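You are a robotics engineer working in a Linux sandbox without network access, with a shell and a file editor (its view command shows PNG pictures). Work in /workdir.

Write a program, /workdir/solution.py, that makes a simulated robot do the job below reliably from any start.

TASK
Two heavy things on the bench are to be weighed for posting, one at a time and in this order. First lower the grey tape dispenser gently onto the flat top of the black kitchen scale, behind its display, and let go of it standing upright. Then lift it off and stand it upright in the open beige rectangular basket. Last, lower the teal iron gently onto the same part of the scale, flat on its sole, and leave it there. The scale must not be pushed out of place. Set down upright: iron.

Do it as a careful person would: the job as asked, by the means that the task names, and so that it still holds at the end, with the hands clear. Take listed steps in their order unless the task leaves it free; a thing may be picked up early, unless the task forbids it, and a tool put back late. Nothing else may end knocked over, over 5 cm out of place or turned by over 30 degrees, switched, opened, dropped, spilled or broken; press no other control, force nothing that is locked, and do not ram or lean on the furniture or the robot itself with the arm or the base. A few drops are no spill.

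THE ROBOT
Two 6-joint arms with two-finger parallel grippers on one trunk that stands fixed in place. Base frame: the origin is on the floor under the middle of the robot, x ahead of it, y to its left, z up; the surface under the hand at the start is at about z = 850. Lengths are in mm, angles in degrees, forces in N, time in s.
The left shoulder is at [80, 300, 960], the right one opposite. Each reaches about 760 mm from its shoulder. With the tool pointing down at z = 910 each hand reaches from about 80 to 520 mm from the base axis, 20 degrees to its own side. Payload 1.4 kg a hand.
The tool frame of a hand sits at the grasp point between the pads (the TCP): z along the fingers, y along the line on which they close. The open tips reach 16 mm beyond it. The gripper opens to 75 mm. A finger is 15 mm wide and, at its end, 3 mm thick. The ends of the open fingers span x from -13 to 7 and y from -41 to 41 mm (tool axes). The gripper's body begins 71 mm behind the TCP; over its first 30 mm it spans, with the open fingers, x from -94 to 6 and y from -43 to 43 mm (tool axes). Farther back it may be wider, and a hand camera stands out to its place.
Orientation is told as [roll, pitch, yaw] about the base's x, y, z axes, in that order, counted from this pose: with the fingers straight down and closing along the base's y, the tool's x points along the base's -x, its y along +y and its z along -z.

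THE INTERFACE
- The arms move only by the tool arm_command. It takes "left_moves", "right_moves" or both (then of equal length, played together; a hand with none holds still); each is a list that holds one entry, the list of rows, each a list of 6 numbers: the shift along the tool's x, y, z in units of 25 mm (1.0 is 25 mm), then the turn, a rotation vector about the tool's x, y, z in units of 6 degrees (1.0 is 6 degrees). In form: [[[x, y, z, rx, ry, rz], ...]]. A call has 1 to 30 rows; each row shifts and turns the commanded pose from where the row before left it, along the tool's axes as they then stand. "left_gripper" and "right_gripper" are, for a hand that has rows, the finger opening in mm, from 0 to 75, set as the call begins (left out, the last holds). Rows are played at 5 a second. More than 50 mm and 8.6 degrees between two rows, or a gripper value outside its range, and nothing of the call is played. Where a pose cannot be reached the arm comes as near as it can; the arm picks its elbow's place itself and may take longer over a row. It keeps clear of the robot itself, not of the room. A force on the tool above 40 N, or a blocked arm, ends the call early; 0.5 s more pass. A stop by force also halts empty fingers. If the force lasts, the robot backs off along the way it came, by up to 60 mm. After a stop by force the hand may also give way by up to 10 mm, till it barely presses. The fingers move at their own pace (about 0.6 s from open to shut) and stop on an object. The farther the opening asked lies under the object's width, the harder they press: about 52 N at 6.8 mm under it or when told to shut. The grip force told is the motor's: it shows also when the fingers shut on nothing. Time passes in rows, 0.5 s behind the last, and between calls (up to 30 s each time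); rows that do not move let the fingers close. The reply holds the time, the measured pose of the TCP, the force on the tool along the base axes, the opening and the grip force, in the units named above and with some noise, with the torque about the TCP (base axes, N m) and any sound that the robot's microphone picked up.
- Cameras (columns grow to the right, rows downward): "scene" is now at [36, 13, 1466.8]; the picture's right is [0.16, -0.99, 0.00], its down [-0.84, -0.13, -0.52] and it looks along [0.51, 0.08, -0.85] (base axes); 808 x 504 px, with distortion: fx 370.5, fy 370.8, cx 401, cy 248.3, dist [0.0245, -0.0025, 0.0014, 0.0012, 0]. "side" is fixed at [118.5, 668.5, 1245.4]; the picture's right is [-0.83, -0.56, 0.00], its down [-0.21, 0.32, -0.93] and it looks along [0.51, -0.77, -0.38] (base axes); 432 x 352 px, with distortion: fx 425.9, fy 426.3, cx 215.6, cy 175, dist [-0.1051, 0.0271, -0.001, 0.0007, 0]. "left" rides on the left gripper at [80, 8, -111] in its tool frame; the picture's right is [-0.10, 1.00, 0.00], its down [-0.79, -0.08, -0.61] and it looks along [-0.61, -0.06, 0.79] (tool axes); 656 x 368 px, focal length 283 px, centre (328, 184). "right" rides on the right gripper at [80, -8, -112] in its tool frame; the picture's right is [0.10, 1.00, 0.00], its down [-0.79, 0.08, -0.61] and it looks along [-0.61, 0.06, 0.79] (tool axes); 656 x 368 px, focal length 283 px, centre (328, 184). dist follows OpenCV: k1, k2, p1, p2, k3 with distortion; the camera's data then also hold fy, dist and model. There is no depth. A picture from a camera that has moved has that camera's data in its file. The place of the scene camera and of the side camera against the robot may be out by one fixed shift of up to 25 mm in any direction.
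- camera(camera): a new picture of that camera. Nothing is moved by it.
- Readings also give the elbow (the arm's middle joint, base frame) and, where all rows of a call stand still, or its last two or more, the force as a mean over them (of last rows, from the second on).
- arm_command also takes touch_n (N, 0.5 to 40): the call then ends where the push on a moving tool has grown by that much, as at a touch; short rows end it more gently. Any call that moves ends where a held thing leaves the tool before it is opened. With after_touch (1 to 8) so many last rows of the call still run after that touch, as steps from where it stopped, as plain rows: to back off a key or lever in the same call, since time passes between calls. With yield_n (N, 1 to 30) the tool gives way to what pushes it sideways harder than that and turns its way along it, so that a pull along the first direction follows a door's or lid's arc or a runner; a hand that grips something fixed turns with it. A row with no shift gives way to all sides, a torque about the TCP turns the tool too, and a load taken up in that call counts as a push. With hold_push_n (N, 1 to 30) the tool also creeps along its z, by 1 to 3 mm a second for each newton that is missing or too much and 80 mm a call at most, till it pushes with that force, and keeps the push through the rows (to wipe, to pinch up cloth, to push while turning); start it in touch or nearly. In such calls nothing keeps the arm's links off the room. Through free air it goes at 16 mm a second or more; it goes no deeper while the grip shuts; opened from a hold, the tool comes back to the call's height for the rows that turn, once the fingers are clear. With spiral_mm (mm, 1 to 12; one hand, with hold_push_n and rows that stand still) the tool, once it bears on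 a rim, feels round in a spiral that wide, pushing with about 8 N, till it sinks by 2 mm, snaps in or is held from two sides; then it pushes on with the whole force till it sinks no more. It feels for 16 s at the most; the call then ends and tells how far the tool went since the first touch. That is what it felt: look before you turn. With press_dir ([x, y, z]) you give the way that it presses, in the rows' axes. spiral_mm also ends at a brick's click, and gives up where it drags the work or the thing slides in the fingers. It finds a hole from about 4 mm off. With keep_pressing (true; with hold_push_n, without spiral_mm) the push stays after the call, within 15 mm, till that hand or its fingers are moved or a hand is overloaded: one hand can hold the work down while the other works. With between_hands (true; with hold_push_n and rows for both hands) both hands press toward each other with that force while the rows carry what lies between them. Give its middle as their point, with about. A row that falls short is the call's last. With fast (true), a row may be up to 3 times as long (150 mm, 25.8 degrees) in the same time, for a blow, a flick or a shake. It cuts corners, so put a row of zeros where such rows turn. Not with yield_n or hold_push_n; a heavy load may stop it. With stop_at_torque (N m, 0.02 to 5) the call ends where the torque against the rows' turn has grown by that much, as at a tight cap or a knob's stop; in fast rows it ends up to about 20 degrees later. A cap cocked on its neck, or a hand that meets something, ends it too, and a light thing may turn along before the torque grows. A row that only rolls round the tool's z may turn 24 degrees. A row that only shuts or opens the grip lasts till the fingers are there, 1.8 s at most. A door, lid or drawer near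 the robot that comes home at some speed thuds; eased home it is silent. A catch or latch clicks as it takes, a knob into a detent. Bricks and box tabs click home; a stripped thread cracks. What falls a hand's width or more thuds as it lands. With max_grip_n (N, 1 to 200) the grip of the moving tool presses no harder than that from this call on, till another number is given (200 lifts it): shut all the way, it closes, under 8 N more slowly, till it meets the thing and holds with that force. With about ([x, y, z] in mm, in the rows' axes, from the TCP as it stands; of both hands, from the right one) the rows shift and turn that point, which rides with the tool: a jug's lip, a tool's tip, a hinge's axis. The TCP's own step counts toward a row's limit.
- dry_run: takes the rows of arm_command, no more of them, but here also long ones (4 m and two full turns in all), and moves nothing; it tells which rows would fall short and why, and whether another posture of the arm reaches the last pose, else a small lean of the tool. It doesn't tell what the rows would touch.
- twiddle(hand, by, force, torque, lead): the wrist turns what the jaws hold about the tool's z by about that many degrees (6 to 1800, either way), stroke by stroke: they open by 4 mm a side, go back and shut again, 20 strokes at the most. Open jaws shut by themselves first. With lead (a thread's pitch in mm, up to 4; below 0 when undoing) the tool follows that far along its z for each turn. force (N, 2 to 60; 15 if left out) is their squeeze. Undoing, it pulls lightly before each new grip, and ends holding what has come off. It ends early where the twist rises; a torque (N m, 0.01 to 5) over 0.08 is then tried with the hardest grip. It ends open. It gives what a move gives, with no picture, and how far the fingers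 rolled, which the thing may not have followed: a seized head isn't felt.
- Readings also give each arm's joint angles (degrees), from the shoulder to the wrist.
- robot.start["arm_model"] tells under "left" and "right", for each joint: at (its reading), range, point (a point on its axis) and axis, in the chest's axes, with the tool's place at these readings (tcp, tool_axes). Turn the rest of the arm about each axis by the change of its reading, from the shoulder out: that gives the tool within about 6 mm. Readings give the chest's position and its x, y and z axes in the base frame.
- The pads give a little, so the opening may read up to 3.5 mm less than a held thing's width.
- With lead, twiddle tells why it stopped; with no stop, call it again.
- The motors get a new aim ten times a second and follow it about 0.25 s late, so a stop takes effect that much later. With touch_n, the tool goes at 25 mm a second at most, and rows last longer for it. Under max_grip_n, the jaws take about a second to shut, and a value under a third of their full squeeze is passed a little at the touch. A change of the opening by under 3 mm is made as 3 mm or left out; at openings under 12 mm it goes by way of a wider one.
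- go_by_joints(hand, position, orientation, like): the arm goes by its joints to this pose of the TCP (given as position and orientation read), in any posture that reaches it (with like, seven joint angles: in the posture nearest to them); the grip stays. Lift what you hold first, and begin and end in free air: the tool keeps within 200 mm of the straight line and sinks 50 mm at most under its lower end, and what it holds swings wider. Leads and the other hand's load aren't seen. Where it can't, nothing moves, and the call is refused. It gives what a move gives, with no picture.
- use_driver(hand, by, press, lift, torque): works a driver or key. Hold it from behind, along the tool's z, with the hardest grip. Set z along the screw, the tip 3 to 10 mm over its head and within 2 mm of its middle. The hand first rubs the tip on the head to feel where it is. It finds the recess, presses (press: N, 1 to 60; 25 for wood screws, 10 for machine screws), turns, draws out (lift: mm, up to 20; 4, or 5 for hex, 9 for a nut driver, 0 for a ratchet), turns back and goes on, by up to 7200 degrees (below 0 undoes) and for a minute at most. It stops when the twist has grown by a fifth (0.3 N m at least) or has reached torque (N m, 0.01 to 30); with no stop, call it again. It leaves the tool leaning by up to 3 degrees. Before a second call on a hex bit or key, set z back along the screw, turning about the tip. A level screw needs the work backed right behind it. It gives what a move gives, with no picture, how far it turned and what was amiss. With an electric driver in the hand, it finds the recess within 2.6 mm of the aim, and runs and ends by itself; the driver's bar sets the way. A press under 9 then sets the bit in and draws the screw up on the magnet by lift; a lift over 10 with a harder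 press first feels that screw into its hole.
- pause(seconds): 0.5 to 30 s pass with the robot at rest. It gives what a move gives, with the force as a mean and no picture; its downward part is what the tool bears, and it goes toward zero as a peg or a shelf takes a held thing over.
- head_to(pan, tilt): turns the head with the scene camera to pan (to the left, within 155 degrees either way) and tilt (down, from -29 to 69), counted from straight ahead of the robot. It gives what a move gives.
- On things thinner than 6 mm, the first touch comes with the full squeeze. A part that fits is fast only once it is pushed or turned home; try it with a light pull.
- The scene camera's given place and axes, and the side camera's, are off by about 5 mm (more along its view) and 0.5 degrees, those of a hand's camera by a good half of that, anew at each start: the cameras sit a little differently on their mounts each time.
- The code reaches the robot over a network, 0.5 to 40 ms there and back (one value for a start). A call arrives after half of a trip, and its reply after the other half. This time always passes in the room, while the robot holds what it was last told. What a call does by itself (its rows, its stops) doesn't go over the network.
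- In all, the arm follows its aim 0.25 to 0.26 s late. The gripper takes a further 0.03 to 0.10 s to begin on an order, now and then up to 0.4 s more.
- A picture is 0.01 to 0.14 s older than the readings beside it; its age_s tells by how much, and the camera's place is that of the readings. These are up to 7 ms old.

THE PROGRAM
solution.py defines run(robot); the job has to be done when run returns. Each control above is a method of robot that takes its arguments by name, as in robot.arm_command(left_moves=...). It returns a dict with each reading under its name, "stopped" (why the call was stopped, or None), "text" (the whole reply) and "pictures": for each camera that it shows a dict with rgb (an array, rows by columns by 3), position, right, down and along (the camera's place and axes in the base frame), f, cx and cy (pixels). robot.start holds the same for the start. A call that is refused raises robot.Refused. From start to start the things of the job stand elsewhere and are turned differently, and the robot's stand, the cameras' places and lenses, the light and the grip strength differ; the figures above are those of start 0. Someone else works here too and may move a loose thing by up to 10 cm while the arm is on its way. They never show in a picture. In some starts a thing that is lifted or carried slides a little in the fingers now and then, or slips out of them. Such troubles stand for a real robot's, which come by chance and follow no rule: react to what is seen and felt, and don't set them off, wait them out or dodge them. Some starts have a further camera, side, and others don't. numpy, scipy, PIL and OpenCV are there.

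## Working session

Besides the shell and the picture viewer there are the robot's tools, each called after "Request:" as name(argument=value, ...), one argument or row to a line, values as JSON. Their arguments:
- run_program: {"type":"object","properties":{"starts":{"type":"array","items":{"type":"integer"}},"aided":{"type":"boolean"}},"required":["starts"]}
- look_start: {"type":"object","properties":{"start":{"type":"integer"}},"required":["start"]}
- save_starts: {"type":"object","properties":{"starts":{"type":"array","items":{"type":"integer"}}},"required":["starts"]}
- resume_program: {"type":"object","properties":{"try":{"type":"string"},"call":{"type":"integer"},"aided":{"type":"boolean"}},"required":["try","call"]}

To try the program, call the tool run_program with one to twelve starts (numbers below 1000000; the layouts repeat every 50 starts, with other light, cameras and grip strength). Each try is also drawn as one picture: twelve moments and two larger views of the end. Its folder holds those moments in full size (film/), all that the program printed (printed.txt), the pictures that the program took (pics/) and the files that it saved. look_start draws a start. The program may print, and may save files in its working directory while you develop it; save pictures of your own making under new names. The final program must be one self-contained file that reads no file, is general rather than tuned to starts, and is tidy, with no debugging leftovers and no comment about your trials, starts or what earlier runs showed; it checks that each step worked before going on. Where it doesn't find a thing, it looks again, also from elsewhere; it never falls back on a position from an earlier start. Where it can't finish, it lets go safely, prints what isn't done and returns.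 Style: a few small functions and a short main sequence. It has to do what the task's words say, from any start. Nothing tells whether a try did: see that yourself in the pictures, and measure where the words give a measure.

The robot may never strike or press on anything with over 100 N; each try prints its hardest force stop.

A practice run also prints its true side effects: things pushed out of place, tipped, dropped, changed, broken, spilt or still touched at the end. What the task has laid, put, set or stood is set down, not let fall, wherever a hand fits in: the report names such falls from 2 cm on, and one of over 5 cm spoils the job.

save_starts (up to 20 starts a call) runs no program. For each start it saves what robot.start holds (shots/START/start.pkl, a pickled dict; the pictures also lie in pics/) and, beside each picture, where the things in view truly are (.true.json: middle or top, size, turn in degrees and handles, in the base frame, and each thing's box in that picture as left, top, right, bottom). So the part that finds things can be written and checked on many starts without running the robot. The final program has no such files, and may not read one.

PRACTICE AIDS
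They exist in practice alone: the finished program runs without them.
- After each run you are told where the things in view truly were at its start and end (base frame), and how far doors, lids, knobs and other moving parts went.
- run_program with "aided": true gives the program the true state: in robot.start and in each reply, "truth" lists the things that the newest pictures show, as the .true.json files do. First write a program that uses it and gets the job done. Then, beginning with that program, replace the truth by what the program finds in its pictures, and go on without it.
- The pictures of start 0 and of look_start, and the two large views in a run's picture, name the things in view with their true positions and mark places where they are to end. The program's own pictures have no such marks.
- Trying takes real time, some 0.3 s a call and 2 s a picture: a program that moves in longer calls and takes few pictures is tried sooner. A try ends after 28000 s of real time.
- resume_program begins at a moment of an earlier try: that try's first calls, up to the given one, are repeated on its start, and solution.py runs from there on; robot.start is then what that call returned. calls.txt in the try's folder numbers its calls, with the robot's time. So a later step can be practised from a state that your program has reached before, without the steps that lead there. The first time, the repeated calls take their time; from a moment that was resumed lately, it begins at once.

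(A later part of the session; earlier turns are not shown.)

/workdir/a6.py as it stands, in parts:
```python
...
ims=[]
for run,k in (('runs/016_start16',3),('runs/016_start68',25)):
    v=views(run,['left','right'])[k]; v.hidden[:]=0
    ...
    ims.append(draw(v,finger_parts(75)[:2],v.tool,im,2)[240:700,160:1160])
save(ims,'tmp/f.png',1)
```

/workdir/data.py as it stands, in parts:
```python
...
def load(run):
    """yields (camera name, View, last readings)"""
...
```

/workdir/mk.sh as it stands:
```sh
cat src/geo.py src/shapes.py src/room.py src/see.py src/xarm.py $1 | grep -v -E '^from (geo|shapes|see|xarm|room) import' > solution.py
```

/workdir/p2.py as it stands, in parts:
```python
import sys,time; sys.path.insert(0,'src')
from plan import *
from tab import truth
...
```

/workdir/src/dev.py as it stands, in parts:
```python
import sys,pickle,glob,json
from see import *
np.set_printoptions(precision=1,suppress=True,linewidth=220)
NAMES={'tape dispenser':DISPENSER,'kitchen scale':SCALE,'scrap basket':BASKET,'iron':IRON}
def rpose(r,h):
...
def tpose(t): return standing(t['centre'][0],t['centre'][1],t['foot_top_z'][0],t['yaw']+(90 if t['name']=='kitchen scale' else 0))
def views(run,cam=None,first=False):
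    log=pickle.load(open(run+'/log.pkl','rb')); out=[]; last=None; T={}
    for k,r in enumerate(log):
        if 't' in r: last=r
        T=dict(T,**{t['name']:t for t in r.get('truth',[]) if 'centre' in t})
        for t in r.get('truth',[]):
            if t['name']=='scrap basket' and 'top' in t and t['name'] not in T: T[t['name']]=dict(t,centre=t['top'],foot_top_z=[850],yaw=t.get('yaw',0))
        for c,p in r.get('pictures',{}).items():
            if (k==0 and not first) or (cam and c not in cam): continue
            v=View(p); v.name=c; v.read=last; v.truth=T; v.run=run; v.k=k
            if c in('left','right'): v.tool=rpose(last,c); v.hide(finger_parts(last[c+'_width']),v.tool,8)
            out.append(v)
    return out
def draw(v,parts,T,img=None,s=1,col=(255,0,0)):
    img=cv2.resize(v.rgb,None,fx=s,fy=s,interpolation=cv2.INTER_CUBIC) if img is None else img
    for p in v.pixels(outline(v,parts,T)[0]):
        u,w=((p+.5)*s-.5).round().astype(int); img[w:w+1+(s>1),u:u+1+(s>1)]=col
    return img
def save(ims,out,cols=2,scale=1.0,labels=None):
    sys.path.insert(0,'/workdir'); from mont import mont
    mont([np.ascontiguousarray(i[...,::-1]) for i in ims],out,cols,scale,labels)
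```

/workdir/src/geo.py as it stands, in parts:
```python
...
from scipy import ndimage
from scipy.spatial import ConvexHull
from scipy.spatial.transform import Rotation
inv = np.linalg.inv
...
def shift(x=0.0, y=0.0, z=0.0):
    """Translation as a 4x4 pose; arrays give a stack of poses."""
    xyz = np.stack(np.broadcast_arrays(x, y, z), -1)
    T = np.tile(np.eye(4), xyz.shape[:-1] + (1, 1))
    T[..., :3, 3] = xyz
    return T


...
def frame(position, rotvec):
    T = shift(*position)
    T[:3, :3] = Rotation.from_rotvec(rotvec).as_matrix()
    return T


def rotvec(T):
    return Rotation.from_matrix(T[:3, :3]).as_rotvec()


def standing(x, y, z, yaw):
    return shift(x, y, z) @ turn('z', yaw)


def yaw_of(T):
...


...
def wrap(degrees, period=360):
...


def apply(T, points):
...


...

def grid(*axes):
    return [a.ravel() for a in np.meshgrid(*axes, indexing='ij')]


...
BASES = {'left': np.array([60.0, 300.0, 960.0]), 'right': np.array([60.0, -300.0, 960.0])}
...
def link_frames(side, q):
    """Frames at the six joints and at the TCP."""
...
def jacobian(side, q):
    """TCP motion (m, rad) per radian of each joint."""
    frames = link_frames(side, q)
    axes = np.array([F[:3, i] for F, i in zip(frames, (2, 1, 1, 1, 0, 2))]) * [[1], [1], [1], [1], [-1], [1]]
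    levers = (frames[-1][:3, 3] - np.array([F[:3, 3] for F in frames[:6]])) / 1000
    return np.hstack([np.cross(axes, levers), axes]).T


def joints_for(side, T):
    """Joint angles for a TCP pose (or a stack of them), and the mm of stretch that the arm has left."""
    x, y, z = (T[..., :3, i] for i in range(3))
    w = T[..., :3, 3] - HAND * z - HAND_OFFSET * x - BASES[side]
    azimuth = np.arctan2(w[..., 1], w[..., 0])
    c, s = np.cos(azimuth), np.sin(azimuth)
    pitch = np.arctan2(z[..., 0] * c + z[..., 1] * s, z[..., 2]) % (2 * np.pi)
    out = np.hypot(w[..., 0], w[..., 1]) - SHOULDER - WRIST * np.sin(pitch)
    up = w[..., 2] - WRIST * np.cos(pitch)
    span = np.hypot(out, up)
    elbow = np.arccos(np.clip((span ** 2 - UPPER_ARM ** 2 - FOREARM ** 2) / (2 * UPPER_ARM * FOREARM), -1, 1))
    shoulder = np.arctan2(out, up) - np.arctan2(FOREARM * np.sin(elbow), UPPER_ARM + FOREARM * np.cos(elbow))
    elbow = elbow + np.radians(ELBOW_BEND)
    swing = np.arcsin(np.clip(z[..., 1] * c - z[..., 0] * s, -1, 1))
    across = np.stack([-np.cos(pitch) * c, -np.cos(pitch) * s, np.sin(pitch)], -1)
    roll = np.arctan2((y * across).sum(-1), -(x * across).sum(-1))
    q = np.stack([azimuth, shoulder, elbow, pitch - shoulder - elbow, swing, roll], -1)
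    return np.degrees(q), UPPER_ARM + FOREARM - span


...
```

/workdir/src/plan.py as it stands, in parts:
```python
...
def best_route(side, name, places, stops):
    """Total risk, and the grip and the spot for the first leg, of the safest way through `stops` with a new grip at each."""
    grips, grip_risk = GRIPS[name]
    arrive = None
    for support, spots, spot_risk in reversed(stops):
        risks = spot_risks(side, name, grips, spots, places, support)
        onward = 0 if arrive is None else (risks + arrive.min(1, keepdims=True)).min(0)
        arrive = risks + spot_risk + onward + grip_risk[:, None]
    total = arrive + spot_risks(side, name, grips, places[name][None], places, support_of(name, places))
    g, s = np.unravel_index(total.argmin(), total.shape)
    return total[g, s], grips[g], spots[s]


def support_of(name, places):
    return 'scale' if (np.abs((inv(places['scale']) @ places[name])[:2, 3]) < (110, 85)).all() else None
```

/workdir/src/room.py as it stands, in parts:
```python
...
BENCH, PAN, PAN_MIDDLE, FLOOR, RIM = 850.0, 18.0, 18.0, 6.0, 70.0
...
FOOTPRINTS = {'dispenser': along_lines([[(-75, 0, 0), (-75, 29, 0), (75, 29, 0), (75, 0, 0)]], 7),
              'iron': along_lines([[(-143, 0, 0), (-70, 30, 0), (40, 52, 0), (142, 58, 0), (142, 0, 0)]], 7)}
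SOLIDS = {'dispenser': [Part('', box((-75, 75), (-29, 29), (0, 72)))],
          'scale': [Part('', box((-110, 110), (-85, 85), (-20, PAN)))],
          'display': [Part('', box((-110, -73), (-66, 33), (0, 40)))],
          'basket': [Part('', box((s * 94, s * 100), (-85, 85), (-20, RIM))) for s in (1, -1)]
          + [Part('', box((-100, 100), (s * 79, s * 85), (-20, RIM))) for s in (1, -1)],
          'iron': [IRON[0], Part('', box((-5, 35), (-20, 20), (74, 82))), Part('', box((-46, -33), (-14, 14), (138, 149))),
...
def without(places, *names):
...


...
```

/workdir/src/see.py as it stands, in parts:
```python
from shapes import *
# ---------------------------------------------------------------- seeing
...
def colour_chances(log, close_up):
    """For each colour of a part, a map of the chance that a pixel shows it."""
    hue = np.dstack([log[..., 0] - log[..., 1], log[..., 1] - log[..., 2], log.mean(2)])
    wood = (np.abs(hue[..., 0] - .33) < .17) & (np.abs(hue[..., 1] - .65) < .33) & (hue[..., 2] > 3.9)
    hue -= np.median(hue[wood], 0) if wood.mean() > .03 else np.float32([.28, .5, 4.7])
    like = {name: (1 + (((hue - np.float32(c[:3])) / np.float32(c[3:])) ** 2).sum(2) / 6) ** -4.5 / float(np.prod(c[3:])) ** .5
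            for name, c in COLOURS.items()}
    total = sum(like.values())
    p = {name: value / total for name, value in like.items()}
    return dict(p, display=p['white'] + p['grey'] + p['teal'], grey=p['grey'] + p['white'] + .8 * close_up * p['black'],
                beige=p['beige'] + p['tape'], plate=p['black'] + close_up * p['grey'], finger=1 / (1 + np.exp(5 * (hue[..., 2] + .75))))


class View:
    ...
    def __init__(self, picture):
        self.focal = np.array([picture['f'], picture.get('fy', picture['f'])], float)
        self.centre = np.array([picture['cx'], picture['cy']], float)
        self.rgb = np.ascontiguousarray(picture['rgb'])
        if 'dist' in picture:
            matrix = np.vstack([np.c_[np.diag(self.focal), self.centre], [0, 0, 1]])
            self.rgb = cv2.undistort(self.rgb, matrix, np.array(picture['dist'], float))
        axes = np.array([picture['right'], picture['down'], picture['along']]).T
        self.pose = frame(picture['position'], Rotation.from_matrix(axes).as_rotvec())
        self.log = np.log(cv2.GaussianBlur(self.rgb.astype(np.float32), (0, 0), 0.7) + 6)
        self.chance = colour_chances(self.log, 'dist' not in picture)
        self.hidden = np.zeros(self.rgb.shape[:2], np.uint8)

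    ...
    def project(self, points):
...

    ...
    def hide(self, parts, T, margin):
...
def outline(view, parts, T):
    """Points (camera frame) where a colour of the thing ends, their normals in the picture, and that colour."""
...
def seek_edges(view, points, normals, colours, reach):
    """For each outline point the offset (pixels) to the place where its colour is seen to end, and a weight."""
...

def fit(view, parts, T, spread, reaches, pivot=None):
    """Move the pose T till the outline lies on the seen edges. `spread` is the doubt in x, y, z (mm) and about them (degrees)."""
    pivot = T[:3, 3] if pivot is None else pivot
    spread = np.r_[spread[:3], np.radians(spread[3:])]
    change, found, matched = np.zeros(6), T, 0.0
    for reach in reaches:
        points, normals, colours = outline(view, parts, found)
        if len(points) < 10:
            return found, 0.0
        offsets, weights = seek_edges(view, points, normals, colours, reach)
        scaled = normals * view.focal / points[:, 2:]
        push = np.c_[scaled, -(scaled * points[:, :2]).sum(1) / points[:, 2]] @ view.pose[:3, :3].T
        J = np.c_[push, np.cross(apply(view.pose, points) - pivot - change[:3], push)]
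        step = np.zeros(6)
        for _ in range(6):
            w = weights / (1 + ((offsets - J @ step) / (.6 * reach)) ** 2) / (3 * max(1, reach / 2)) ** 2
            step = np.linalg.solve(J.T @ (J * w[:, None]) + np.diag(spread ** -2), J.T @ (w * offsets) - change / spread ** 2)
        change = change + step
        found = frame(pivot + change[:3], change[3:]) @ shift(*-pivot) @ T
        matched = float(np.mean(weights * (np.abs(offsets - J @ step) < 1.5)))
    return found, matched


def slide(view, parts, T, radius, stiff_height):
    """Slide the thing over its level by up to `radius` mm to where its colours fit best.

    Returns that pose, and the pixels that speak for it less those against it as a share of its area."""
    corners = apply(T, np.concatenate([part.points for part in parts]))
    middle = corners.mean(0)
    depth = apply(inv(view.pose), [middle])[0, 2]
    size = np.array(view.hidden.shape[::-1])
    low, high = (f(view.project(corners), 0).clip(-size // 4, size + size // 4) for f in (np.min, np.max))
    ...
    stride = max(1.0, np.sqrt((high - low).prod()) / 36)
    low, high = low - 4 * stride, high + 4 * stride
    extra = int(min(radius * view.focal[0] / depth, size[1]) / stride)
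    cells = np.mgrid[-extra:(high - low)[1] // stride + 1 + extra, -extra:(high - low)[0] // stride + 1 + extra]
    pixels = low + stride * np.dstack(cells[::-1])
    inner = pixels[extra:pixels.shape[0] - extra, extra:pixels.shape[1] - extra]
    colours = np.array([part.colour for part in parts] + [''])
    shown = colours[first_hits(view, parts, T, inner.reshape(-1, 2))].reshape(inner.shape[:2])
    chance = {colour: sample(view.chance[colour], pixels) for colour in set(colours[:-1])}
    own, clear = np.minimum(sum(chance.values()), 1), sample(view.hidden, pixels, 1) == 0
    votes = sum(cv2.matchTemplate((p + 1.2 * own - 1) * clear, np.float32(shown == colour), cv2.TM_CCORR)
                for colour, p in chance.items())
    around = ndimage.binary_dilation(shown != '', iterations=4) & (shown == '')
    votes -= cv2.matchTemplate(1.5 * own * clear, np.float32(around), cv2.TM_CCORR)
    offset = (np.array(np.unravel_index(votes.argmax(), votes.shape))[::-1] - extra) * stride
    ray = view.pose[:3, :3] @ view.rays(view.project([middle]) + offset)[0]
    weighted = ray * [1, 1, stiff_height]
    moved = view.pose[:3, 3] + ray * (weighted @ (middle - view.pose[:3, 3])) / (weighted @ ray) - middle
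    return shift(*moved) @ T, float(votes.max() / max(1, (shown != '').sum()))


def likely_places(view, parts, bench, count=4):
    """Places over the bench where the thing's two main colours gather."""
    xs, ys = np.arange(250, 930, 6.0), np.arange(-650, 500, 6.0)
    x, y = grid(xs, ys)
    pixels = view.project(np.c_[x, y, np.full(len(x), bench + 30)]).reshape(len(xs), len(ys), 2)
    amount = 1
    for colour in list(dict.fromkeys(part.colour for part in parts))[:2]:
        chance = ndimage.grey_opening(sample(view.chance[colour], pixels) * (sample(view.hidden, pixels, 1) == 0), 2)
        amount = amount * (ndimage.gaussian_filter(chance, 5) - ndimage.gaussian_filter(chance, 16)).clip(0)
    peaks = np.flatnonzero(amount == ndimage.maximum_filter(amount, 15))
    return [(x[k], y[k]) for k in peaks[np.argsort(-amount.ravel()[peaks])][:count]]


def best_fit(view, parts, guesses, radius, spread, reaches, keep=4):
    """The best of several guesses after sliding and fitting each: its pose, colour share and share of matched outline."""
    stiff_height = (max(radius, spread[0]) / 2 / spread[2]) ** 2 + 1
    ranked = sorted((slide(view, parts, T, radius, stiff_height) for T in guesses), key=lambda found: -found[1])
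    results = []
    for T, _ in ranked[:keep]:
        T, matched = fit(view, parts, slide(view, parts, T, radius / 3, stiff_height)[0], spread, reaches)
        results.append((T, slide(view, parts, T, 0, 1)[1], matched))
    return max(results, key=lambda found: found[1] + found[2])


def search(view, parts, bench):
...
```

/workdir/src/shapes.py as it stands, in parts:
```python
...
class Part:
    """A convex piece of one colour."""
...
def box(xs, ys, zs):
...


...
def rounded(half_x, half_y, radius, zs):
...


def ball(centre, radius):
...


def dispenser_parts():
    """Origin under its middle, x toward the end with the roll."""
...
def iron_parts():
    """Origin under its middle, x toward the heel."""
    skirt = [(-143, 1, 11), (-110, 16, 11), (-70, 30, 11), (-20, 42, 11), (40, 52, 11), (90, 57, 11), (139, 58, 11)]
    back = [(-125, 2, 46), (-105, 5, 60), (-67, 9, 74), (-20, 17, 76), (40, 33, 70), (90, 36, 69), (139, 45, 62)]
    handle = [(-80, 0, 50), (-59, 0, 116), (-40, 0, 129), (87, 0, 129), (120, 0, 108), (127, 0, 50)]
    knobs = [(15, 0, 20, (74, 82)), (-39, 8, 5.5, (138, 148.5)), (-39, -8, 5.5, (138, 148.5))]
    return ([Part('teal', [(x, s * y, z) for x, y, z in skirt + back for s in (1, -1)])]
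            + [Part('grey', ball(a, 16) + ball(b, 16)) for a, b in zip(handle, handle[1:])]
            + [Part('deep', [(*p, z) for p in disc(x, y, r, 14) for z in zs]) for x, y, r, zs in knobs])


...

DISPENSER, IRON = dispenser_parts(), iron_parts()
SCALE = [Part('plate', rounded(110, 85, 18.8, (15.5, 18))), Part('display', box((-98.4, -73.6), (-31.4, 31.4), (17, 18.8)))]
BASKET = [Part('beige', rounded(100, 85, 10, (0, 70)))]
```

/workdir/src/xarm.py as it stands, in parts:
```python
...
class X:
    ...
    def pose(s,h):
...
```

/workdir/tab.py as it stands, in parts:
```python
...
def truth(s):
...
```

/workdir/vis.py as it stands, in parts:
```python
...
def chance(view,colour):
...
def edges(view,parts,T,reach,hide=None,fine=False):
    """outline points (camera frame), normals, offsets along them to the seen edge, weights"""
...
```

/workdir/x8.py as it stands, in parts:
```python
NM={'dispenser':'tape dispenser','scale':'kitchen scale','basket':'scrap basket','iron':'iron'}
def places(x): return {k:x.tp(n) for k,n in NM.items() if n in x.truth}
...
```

```bash
cd /workdir; mkdir -p old; cp -r src old/src2; python3 - <<'E'
s=open('src/geo.py').read()
s=s.replace('''def grid(*axes):''','''def offset(A, B):
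    """The shift (mm) and the turn (rad) about its own place that take the pose B to A."""
    return np.r_[A[:3, 3] - B[:3, 3], rotvec(A @ inv(B))]


def displaced(T, change):
    return frame(T[:3, 3] + change[:3], change[3:]) @ shift(*-T[:3, 3]) @ T


def lever(A, B):
    """Turns a small shift and turn at the pose A into those at the pose B that rides with it."""
    matrix = np.eye(6)
    matrix[:3, 3:] = np.cross(np.eye(3), B[:3, 3] - A[:3, 3]).T
    return matrix


def spread(mm, degrees):
    """Covariance of a pose."""
    return np.diag(np.r_[np.broadcast_to(mm, 3), np.radians(np.broadcast_to(degrees, 3))] ** 2)


def grid(*axes):''')
s=s.replace('"""TCP motion (m, rad) per radian of each joint."""','"""TCP motion (mm, rad) per radian of each joint."""')
s=s.replace("levers = (frames[-1][:3, 3] - np.array([F[:3, 3] for F in frames[:6]])) / 1000","levers = frames[-1][:3, 3] - np.array([F[:3, 3] for F in frames[:6]])")
s=s.replace('''def joints_for(side, T):''','''def tool_at(side, q):
    return link_frames(side, q)[-1]


def joints_for(side, T):''')
open('src/geo.py','w').write(s)

s=open('src/shapes.py').read()
old=s[s.index("DISPENSER, IRON = "):]
new='''def fingertip_parts(opening):
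    h = opening / 2
    tip = [(4.9, h, 16), (4.9, h + 2.7, 16), (-6.6, h, 15), (7, h + 6.6, -14), (-30.8, h, -14), (7, h, -14), (-42.8, h, -44), (7, h, -44)]
    return [Part('finger', np.array(tip) * [1, s, 1]) for s in (1, -1)]


SHAPES = {'scale': [Part('plate', rounded(110, 85, 18.8, (15.5, 18))), Part('display', box((-98.4, -73.6), (-31.4, 31.4), (17, 18.8)))],
          'iron': iron_parts(), 'dispenser': dispenser_parts(), 'basket': [Part('beige', rounded(100, 85, 10, (0, 70)))]}
'''
open('src/shapes.py','w').write(s.replace(old,new))
s=open('src/room.py').read()
open('src/room.py','w').write(s.replace("IRON[0]","SHAPES['iron'][0]"))

s=open('src/see.py').read()
s=s.replace("from shapes import *","from plan import *")
s=s.replace("self.pose = frame(picture['position'], Rotation.from_matrix(axes).as_rotvec())","self.told = self.pose = frame(picture['position'], Rotation.from_matrix(axes).as_rotvec())")
old=s[s.index("def fit(view"):s.index("def slide(")]
new='''def fit(view, parts, T, doubt, start=None):
    """Move the pose T, whose covariance is `doubt`, till the outline lies on the seen edges.

    Returns the pose, its covariance, the share of the outline that matches, and the number of outline points."""
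    change = np.zeros(6) if start is None else offset(start, T)
    reach = None
    for last in range(12):
        found = displaced(T, change)
        points, normals, colours = outline(view, parts, found)
        if len(points) < 12:
            return found, doubt, 0.0, len(points)
        scaled = normals * view.focal / points[:, 2:]
        push = np.c_[scaled, -(scaled * points[:, :2]).sum(1) / points[:, 2]] @ view.pose[:3, :3].T
        J = np.c_[push, np.cross(apply(view.pose, points) - found[:3, 3], push)]
        reach = np.clip(1.5 * np.sqrt((J @ doubt * J).sum(1).mean()), 3, 20 if start is None else 6) if reach is None else .7 * reach
        offsets, weights = seek_edges(view, points, normals, colours, max(reach, 1.5))
        step = np.zeros(6)
        for _ in range(6):
            w = weights / (1 + ((offsets - J @ step) / (.6 * max(reach, 1.5))) ** 2) / (1.5 * max(reach, 2)) ** 2
            left = inv(J.T @ (J * w[:, None]) + inv(doubt))
            step = left @ (J.T @ (w * offsets) - inv(doubt) @ change)
        change = change + step
        if reach < 1.2:
            break
    return displaced(T, change), left, float(np.mean(weights * (np.abs(offsets - J @ step) < 1.5))), len(points)


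'''.replace("for last in range(12)","while True").replace("        if reach < 1.2:\n            break\n    return displaced","        if reach < 1.2:\n            return displaced")
s=s.replace(old,new)
old=s[s.index("def best_fit("):]
new='''def search(view, parts, level):
    """Look for a thing all over the bench; `level` gives the height to stand on at a place. Returns its pose and a score."""
    guesses = [standing(x, y, level(x, y), yaw) for x, y in likely_places(view, parts) for yaw in range(0, 360, 10)]
    results = []
    for T, _ in sorted((slide(view, parts, T, 50) for T in guesses), key=lambda found: -found[1])[:6]:
        T = slide(view, parts, standing(*T[:2, 3], level(*T[:2, 3]), yaw_of(T)), 25)[0]
        T, _, matched, _ = fit(view, parts, T, spread((5, 5, .1), (.1, .1, 8)))
        results.append((T, slide(view, parts, T, 0)[1] + matched))
    return max(results, key=lambda found: found[1])
'''
s=s.replace(old,new)
s=s.replace("def slide(view, parts, T, radius, stiff_height):","def slide(view, parts, T, radius, stiff_height=1e4):")
s=s.replace("def likely_places(view, parts, bench, count=4):","def likely_places(view, parts, count=4):").replace("bench + 30","BENCH + 30")
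open('src/see.py','w').write(s)
E
cat > src/track.py <<'E'
from see import *
# ---------------------------------------------------------------- keeping track

JOINT_DOUBT = np.diag(np.radians([.6, .9, .5, 1.2, 1.0, 2.0]) ** 2)
JOINT_PLAY = np.diag(np.radians([.12, .2, .2, .5, .5, .7]) ** 2)
ERROR_DOUBTS = {'scene camera': spread(13, .6), 'left camera': spread((1.6, 2, 3), .3), 'right camera': spread((1.6, 2, 3), .3),
                'left': JOINT_DOUBT, 'right': JOINT_DOUBT}


class Tracker:
    """A Kalman filter over the poses of the things, the errors of the cameras' mounts and those of the arms' joints."""

    def __init__(self):
        self.places = {}
        self.errors = {key: np.zeros(6) for key in ERROR_DOUBTS}
        self.slots = {key: slice(6 * i, 6 * i + 6) for i, key in enumerate([*ERROR_DOUBTS, *SHAPES])}
        self.doubt = block_diag(*ERROR_DOUBTS.values(), np.zeros((6 * len(SHAPES),) * 2))

    def loosen(self, key, doubt):
        self.doubt[self.slots[key], self.slots[key]] += doubt

    def put(self, name, T, doubt):
        self.places[name] = T
        self.doubt[self.slots[name]] = self.doubt[:, self.slots[name]] = 0
        self.loosen(name, doubt)

    def true_tool(self, side, q):
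        return tool_at(side, q + np.degrees(self.errors[side]))

    def correct(self, view):
        """Give the view the pose that its camera is believed to have."""
        view.pose = view.told @ frame(*np.split(self.errors[view.camera + ' camera'], 2))
        if view.camera in BASES:
            view.pose = self.true_tool(view.camera, view.joints) @ inv(tool_at(view.camera, view.joints)) @ view.pose

    def mask(self, view, name):
        """Hide what is in front of a thing: the robot, and the nearer parts of the other things."""
        self.correct(view)
        view.hidden = view.robot_mask.copy()

        def distance(T, part):
            return np.linalg.norm(apply(T, part.points).mean(0) - view.pose[:3, 3])
        own = np.inf if name == 'scale' or name not in self.places else distance(self.places[name], SOLIDS[name][0])
        for other, T in without(self.places, name, 'scale').items():
            view.hide([p for p in (SOLIDS if other == 'basket' else SHAPES)[other] if distance(T, p) < own], T, 3)

    def sensitivity(self, view, T, name):
        """How the seen pose T of a thing (or of the fingers, with no name) depends on the filter's state."""
        H = np.zeros((6, len(self.doubt)))
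        H[:, self.slots[view.camera + ' camera']] = -lever(view.pose, T) @ block_diag(view.pose[:3, :3], view.pose[:3, :3])
        if name:
            H[:, self.slots[name]] = np.eye(6)
        if name and view.camera in BASES:
            H[:, self.slots[view.camera]] = -lever(tool_at(view.camera, view.joints), T) @ jacobian(view.camera, view.joints)
        return H

    def weigh(self, view, parts, T, name):
        """Fit a thing near its believed pose T and, if it is there, learn from that. Returns the share of matched outline."""
        H = self.sensitivity(view, T, name)
        ray = np.r_[T[:3, 3] - view.pose[:3, 3], 0, 0, 0]
        doubt = H @ self.doubt @ H.T + spread(.003 * np.linalg.norm(ray) + .4, .6) + np.outer(ray, ray) * .007 ** 2
        starts = [None] + ([slide(view, parts, T, 45, 1)[0]] if np.trace(doubt[:3, :3]) > 12 ** 2 else [])
        found, left, matched, count = max((fit(view, parts, T, doubt, start) for start in starts), key=lambda result: result[2])
        change = offset(found, T)
        self.debug = (name, matched, count, change, change @ inv(doubt) @ change, found)  # DEBUG
        if count < 25 or matched < .25 or change @ inv(doubt) @ change > 30:
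            return 0.0
        gain = self.doubt @ H.T @ inv(doubt)
        self.doubt -= gain @ (doubt - left) @ gain.T
        for key in self.errors:
            self.errors[key] += gain[self.slots[key]] @ change
        for key in self.places:
            self.places[key] = displaced(self.places[key], gain[self.slots[key]] @ change)
        return matched

    def observe(self, view, name):
        self.mask(view, name)
        return self.weigh(view, SHAPES[name], self.places[name], name)

    def observe_fingers(self, view, opening):
        """The fingertips' place in the picture tells how the hand's camera sits."""
        self.correct(view)
        view.hidden = np.zeros_like(view.robot_mask)
        view.hidden[205:] = 1
        return self.weigh(view, fingertip_parts(opening), self.true_tool(view.camera, view.joints), None)

    def level(self, x, y):
        """The height of what a thing at this place stands on."""
        return BENCH + {'scale': PAN, 'basket': FLOOR, None: 0}[support_at(shift(x, y), self.places)]

    def discover(self, view, name):
        """Search a whole scene picture for a thing; returns whether it was found."""
        self.correct(view)
        view.hidden = view.robot_mask.copy()
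        T, score = search(view, SHAPES[name], self.level if name in FOOTPRINTS else lambda x, y: BENCH)
        self.debug = (name, score, T)  # DEBUG
        if score < .6:
            return False
        self.put(name, T, spread((30, 30, .3), (.2, .2, 6)))
        self.observe(view, name)
        return True
E
python3 - <<'E'
s=open('/workdir/src/plan.py').read()
old=s[s.index("def support_of("):]
s=s.replace(old,'''def support_at(T, places):
    """'scale' or 'basket' if the place of T is over one of them, else None."""
    over = [name for name in ('scale', 'basket') if name in places and (np.abs((inv(places[name]) @ T)[:2, 3]) < (100, 85)).all()]
    return over[0] if over else None
''').replace("support_of(name, places)","support_at(places[name], places)")
open('/workdir/src/plan.py','w').write(s)
s=open('/workdir/src/geo.py').read()
open('/workdir/src/geo.py','w').write(s.replace("from scipy.spatial import ConvexHull","from scipy.linalg import block_diag\nfrom scipy.spatial import ConvexHull"))
s=open('/workdir/src/dev.py').read()
s=s.replace("from see import *","from track import *").replace("NAMES={'tape dispenser':DISPENSER,'kitchen scale':SCALE,'scrap basket':BASKET,'iron':IRON}","NM={'scale':'kitchen scale','iron':'iron','dispenser':'tape dispenser','basket':'scrap basket'}")
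s=s.replace("            out.append(v)","            v.camera=c; v.robot_mask=v.hidden.copy()\n            if c in BASES: v.joints=joints_for(c,v.tool)[0]\n            out.append(v)")
open('/workdir/src/dev.py','w').write(s)
E
cat > t2.py <<'E'
import sys,time; sys.path.insert(0,'src')
from dev import *
verbose=len(sys.argv)>2
for run in sorted(glob.glob(sys.argv[1])):
    V=[v for v in views(run,['scene','left','right']) if v.k>9]; V=V[[v.camera for v in V].index('scene'):]; t=Tracker(); o=run[5:]
    for n in SHAPES: ok=t.discover(V[0],n); o+=f' {n[:4]} {ok} m{t.debug[1]:.2f}'
    print(o); stats={n:[] for n in SHAPES}; t0=time.time(); tool_err=[]
    for v in V[1:]:
        o=f'{v.k} {v.camera[0]}'
        if v.camera in BASES: t.loosen(v.camera,JOINT_PLAY); o+=f' f{t.observe_fingers(v,75):.2f}'
        for n in SHAPES:
            m=t.observe(v,n); d=t.debug
            if d[2]>=25: stats[n].append((d[1],d[4],np.linalg.norm(d[3][:3]),np.degrees(np.linalg.norm(d[3][3:])),m>0))
            o+=f" | {n[:2]} m{d[1]:.2f} n{d[2]:3d} d{np.linalg.norm(d[3][:3]):4.1f} x{d[4]:4.1f}" if d[2]>=25 else ' |'+' '*28
        if verbose: print(o)
    for n in SHAPES:
        s=np.array(stats[n]); e=offset(t.places[n],tpose(V[-1].truth[NM[n]]))
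        print(f'   {n:10s} n{len(s)} ok {s[:,4].mean():.2f} matched',np.percentile(s[:,0],[10,50]).round(2).tolist(),'chi',np.percentile(s[:,1],[50,90]),'mm',np.percentile(s[:,2],[50,90]),'deg',np.percentile(s[:,3],[50,90]),'final err',e[:3],wrap(np.degrees(e[5]),180).round(1))
    print('   time/look',round((time.time()-t0)/len(V),2),'mount',t.errors['left camera'][:3],t.errors['right camera'][:3])
E
python3 t2.py 'runs/01[56]*'
```

```text
015_start3 scal True m0.67 iron True m0.68 disp True m0.48 bask True m0.46
   scale      n29 ok 0.90 matched [0.42, 0.64] chi [0.7 2.8] mm [2.5 8.8] deg [0.4 1.3] final err [ 4.1 -1.8 -0.1] 0.3
   iron       n29 ok 0.97 matched [0.4, 0.5] chi [0.7 2.2] mm [2.8 6.4] deg [0.5 0.9] final err [ 3.2 -3.1 -0. ] 0.7
   dispenser  n16 ok 0.88 matched [0.24, 0.39] chi [0.6 1.4] mm [2.3 3.2] deg [0.3 0.5] final err [ 2.6 -0.1  0.1] 0.8
   basket     n34 ok 0.85 matched [0.22, 0.39] chi [0.5 1.4] mm [2.3 6.1] deg [0.2 0.7] final err [ 3.9  0.4 -0.1] 0.3
   time/look 0.08 mount [-0.1 -2.3 -0.3] [-1.4 -1.6 -2.9]
016_start16 scal True m0.64 iron True m0.32 disp True m0.50 bask True m0.54
   scale      n22 ok 0.95 matched [0.29, 0.62] chi [0.5 1.5] mm [2.9 5.6] deg [0.3 0.8] final err [11.6 -1.9  0.1] 0.2
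   iron       n27 ok 0.19 matched [0.11, 0.15] chi [0.2 2. ] mm [ 2.1 11.3] deg [0.5 1.3] final err [59.6 25.4 -0. ] -2.3
   dispenser  n14 ok 0.79 matched [0.17, 0.48] chi [0.5 1.3] mm [2.2 4.3] deg [0.2 0.7] final err [11.4  0.8  0. ] 0.2
   basket     n26 ok 1.00 matched [0.32, 0.38] chi [0.5 1.2] mm [2.7 5.2] deg [0.3 0.6] final err [14.6  0.6 -0.1] 0.4
   time/look 0.13 mount [ 0.5 -3.2  1.2] [0.2 0.6 0.1]
016_start55 scal True m0.63 iron True m0.55 disp True m0.47 bask True m0.47
   scale      n26 ok 0.96 matched [0.32, 0.57] chi [0.4 1.2] mm [2.8 5.8] deg [0.3 1. ] final err [ 3.7 -8.4 -0. ] -0.6
   iron       n30 ok 0.60 matched [0.13, 0.26] chi [0.2 1.4] mm [2.6 9.1] deg [0.3 0.7] final err [  4.9 -13.7   0. ] -0.4
   dispenser  n15 ok 0.67 matched [0.14, 0.45] chi [0.4 0.7] mm [2.1 2.7] deg [0.2 0.4] final err [ 6.4 -5.4  0.1] -0.7
   basket     n31 ok 0.94 matched [0.32, 0.4] chi [0.4 1.2] mm [1.8 3.9] deg [0.3 0.6] final err [ 6.7 -9.  -0.1] -0.7
   time/look 0.11 mount [-1.2 -3.4 -2.1] [ 0.4  0.8 -1.8]
016_start62 scal True m0.68 iron True m0.62 disp True m0.35 bask True m0.47
   scale      n26 ok 0.92 matched [0.39, 0.63] chi [0.3 1.3] mm [1.9 4.9] deg [0.3 0.9] final err [-0.5 -8.4 -0.1] -0.6
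   iron       n34 ok 0.91 matched [0.28, 0.35] chi [0.7 1.7] mm [2.7 8.1] deg [0.4 0.9] final err [ -1.1 -10.6   0.1] 0.2
   dispenser  n19 ok 0.53 matched [0.03, 0.26] chi [0.3 0.9] mm [1.2 2.9] deg [0.1 0.3] final err [ 2.8 -6.2  0.1] -1.2
   basket     n30 ok 0.80 matched [0.2, 0.33] chi [0.4 1.3] mm [2.  4.1] deg [0.2 0.6] final err [  3.1 -11.3  -0.1] -0.2
   time/look 0.11 mount [3.  1.5 7.4] [-0.2 -1.5  0.1]
016_start68 scal True m0.67 iron True m0.47 disp True m0.43 bask True m0.51
   scale      n29 ok 0.79 matched [0.17, 0.61] chi [0.3 1.6] mm [2.5 5.7] deg [0.3 0.8] final err [11.1 -5.9 -0.1] -0.4
   iron       n31 ok 0.81 matched [0.14, 0.35] chi [0.6 1.7] mm [2.4 7.2] deg [0.4 0.9] final err [ 9.1 -7.2  0. ] -0.1
   dispenser  n20 ok 0.75 matched [0.17, 0.41] chi [0.3 1.4] mm [1.7 3.1] deg [0.2 0.4] final err [13.3 -2.3  0.1] -0.9
   basket     n33 ok 1.00 matched [0.32, 0.4] chi [0.4 1.2] mm [2.5 4.3] deg [0.3 0.5] final err [14.1 -6.1  0. ] -0.2
   time/look 0.1 mount [-0.3 -0.6  3.7] [ 1.5 -0.6 -1. ]
```

```bash
cd /workdir; cat > a8.py <<'E'
import sys,time; sys.path.insert(0,'src')
from dev import *
ims=[]
for run in ('runs/016_start16','runs/016_start55'):
    V=[v for v in views(run,['scene','left','right']) if v.k>9]; V=V[[v.camera for v in V].index('scene'):]; t=Tracker()
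    for n in SHAPES: t.discover(V[0],n)
    v=V[0]; im=None
    for n in SHAPES: t.mask(v,n); im=draw(v,SHAPES[n],t.places[n],im,2)
    c=(2*v.project([t.places['iron'][:3,3]])[0]).astype(int); ims.append(im[max(0,c[1]-230):c[1]+138,c[0]-400:c[0]+256])
    ch=np.dstack([v.chance['grey'],v.chance['teal'],v.chance['deep']]); ims.append(cv2.resize((ch*255).astype(np.uint8),None,fx=2,fy=2)[max(0,c[1]-230):c[1]+138,c[0]-400:c[0]+256])
    if '55' in run:
        for v in V[1:]:
            if v.camera in BASES: t.loosen(v.camera,JOINT_PLAY); t.observe_fingers(v,75)
            for n in SHAPES:
                t.observe(v,n); d=t.debug
                if n in('iron','dispenser') and d[2]>150 and d[1]<.25 and len(ims)<8 and v.k%4==0: ims.append(draw(v,SHAPES[n],d[5]))
save(ims,'tmp/f.png',2)
E
python3 a8.py
```

```text
(no output)
```

View /workdir/tmp/f.png

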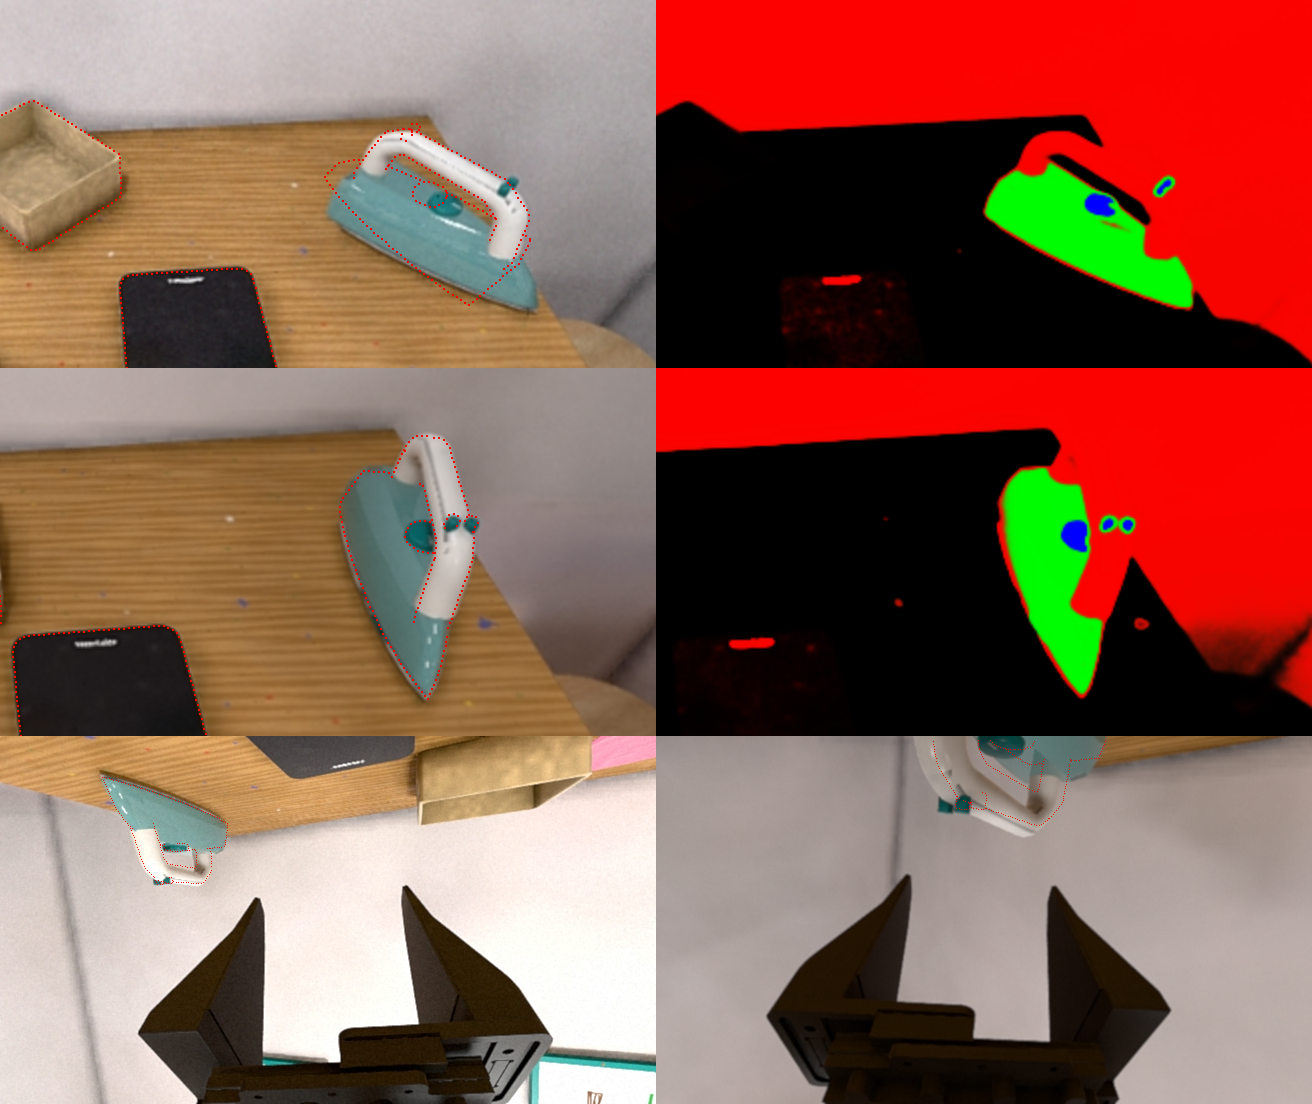

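```bash
cd /workdir; python3 - <<'E'
s=open('src/shapes.py').read()
s=s.replace("[Part('grey', ball(a, 16) + ball(b, 16))","[Part('handle', ball(a, 16) + ball(b, 16))")
open('src/shapes.py','w').write(s)
s=open('src/see.py').read()
s=s.replace("beige=p['beige'] + p['tape'], plate","handle=p['grey'] + p['white'], beige=p['beige'] + p['tape'], plate")
s=s.replace("for colour in set(colours[:-1])}","for colour in set(colours) - {'', 'handle'}}")
s=s.replace("float(votes.max() / max(1, (shown != '').sum()))","float(votes.max() / max(1, np.isin(shown, list(chance)).sum()))")
s=s.replace("for colour in list(dict.fromkeys(part.colour for part in parts))[:2]:","for colour in list(dict.fromkeys(part.colour for part in parts if part.colour != 'handle'))[:2]:")
old=s[s.index("    guesses = [standing(x, y, level"):s.index("        T = slide(view, parts, standing(*T[:2")]
new='''    places, results = likely_places(view, parts), []
    for heading in range(0, 360, 40):
        guesses = [standing(x, y, level(x, y), heading + more) for x, y in places for more in (0, 10, 20, 30)]
        T, _ = max((slide(view, parts, T, 50) for T in guesses), key=lambda found: found[1])
'''
s=s.replace(old,new)
open('src/see.py','w').write(s)
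E
cat > t1.py <<'E'
import sys,time; sys.path.insert(0,'src')
from dev import *
for run in sorted(sum([glob.glob(a) for a in sys.argv[1:]],[])):
    log=pickle.load(open(run+'/log.pkl','rb'))
    V=[v for v in views(run,['scene']) if abs(v.read['left_position'][1]-520)<15 and abs(v.read['right_position'][1]+520)<15]
    if not V: continue
    v=V[0]; o=f'{run[5:]:12s}'; t=Tracker(); t0=time.time()
    for n in ('scale','basket','iron','dispenser'):
        ok=t.discover(v,n)
        if not ok: o+=f'| {n[:4]} NOT FOUND {t.debug[1]:.2f}'; continue
        T=t.places[n]; tt=tpose(v.truth[NM[n]])
        o+=f"| {n[:4]} {T[0,3]-tt[0,3]:4.0f}{T[1,3]-tt[1,3]:4.0f} {wrap(yaw_of(T)-yaw_of(tt),180 if 'bask' in n else 360):5.1f} s{slide(v,SHAPES[n],T,0)[1]:.2f} m{t.debug[1]:.2f}"
    print(o,f'{time.time()-t0:.1f}s')
E
python3 t1.py 'runs/00[5-9]*' 'runs/01[0356]*'
```

```text
005_start1  | scal   13   2  -0.1 s1.02 m0.72| bask   14   2  -0.6 s0.78 m0.49| iron   15  -2   0.5 s0.78 m0.51| disp   14   6  -0.3 s0.89 m0.55 5.8s
005_start12 | scal   -0  11  -0.0 s0.99 m0.72| bask    8  12  -0.4 s0.95 m0.57| iron    5   7   0.2 s0.92 m0.59| disp    3  14   0.3 s0.67 m0.34 5.3s
005_start2  | scal    4 -10   0.2 s1.03 m0.67| bask   14  -3   0.2 s0.69 m0.40| iron   11 -13   0.5 s1.00 m0.65| disp    4  -3   0.7 s0.74 m0.48 5.5s
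005_start4  | scal   -9  -4   0.2 s0.99 m0.46| bask   13   5   6.2 s0.44 m0.28| iron   -4  -9  -1.7 s0.97 m0.62| disp   -7   3   0.5 s0.81 m0.43 5.6s
005_start6  | scal   19  11  -0.4 s1.02 m0.75| bask   23  11  -2.8 s0.69 m0.47| iron   21   9  -0.8 s0.97 m0.62| disp   23  16  -1.4 s0.83 m0.54 5.6s
005_start7  | scal   -5   5   0.1 s0.99 m0.67| bask    0   8   0.3 s0.84 m0.57| iron   -4   2   0.0 s1.01 m0.61| disp   -5  10   0.8 s0.76 m0.41 5.8s
006_start0  | scal    4  11  -0.1 s1.05 m0.73| bask   18  16  -2.7 s0.67 m0.49| iron   10   6  -0.8 s1.03 m0.61| disp    7  14  -0.0 s0.88 m0.54 5.6s
007_start1  | scal   13   2  -0.1 s1.01 m0.73| bask   14   2  -0.9 s0.78 m0.49| iron   15  -2   0.4 s0.78 m0.54| disp   14   7  -0.4 s0.89 m0.54 5.9s
008_start3  | scal   -3  -2  -0.0 s1.05 m0.66| bask    8   1   1.6 s0.69 m0.44| iron    1  -7   1.5 s1.04 m0.61| disp   -0   3   0.7 s0.88 m0.49 5.6s
009_start18 | scal   19  -7   0.1 s1.06 m0.69| bask   29  -4   0.6 s0.76 m0.48| iron   24 -11   1.3 s0.89 m0.53| disp   21  -4   0.0 s0.90 m0.47 5.6s
009_start9  | scal   -9   4  -0.3 s1.05 m0.72| bask    5   9  -3.6 s0.54 m0.41| iron  -10  -0   0.4 s1.01 m0.71| disp   -3  10  -0.6 s0.81 m0.37 5.2s
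010_start11 | scal    3 -19  -0.2 s1.03 m0.74| bask   11 -15  -1.8 s0.65 m0.48| iron    5 -24  -1.3 s1.02 m0.66| disp    5 -16   0.2 s0.91 m0.53 6.0s
010_start17 | scal   24   1  -0.5 s0.97 m0.65| bask   48   2  -1.1 s0.79 m0.51| iron   27  -6  -0.8 s0.50 m0.36| disp   32   8   0.2 s0.80 m0.38 5.6s
013_start10 | scal   -4  -5  -0.1 s1.03 m0.72| bask    5  -2  -1.0 s0.89 m0.53| iron   -4 -10   0.6 s0.78 m0.56| disp   -2  -2  -0.1 s0.93 m0.55 6.0s
013_start13 | scal   15  13   0.3 s0.98 m0.64| bask   25  17   0.4 s0.78 m0.46| iron   14   9   0.1 s0.75 m0.50| disp   14  21   0.1 s0.91 m0.52 5.9s
013_start15 | scal    0  -5   0.3 s1.04 m0.70| bask   11   3  -2.2 s0.86 m0.43| iron    5 -12  -0.2 s0.48 m0.37| disp    2   0   0.4 s0.87 m0.52 5.4s
013_start3  | scal   -3  -2  -0.0 s1.06 m0.68| bask    8   0   1.4 s0.69 m0.45| iron   -0  -5   1.0 s1.02 m0.65| disp   -0   3   0.8 s0.88 m0.48 6.0s
013_start5  | scal    5  10  -0.6 s1.06 m0.70| bask   17  10  -0.8 s0.84 m0.50| iron    5   6  -0.4 s0.98 m0.61| disp    8  16  -1.0 s0.89 m0.42 5.7s
013_start8  | scal   25  -9  -0.7 s0.99 m0.67| bask   34 -10  -2.4 s0.80 m0.46| iron   26 -15  -0.7 s0.73 m0.50| disp   31  -4  -0.7 s0.83 m0.51 5.5s
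015_start3  | scal   -3  -2  -0.0 s1.05 m0.67| bask    8   0   1.2 s0.72 m0.46| iron    1  -5   1.6 s1.03 m0.68| disp   -0   3   0.8 s0.89 m0.49 5.9s
016_start16 | scal   -1 -10  -0.0 s0.96 m0.64| bask    9  -8   0.9 s0.90 m0.54| iron    0 -12  -2.7 s1.01 m0.57| disp    3  -5   0.1 s0.91 m0.51 5.5s
016_start55 | scal   10  -1   0.6 s1.03 m0.63| bask   13   4   0.8 s0.90 m0.48| iron   17  -4   1.0 s0.98 m0.54| disp    8   1   0.5 s0.94 m0.47 6.1s
016_start62 | scal   10 -13  -0.1 s1.07 m0.68| bask   18 -13   0.7 s0.59 m0.46| iron   15 -19  -0.3 s0.95 m0.63| disp   13 -12  -1.0 s0.66 m0.35 6.2s
016_start68 | scal  -10   5   0.5 s0.97 m0.67| bask   -4   9   1.4 s0.91 m0.53| iron   -5   1   1.5 s0.79 m0.48| disp   -8   8   0.3 s0.90 m0.43 5.8s
```

```bash
cd /workdir; cat > a8.py <<'E'
import sys,time; sys.path.insert(0,'src')
from dev import *
ims=[]
for run in ('runs/005_start4','runs/009_start9','runs/010_start17','runs/006_start0'):
    v=[v for v in views(run,['scene']) if abs(v.read['left_position'][1]-520)<15 and abs(v.read['right_position'][1]+520)<15][0]; t=Tracker()
    for n in ('scale','basket'): t.discover(v,n)
    n='basket'; im=draw(v,SHAPES[n],t.places[n],None,3)
    c=(3*v.project([t.places[n][:3,3]+[0,0,35]])[0]).astype(int); sl=np.s_[max(0,c[1]-170):c[1]+170,c[0]-190:c[0]+190]; ims.append(im[sl])
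    ch=np.dstack([v.chance['shade'],v.chance['beige'],v.chance['wood']]); ims.append(cv2.resize((ch*255).astype(np.uint8),None,fx=3,fy=3)[sl])
save(ims,'tmp/f.png',4)
E
python3 a8.py
```

```text
(no output)
```

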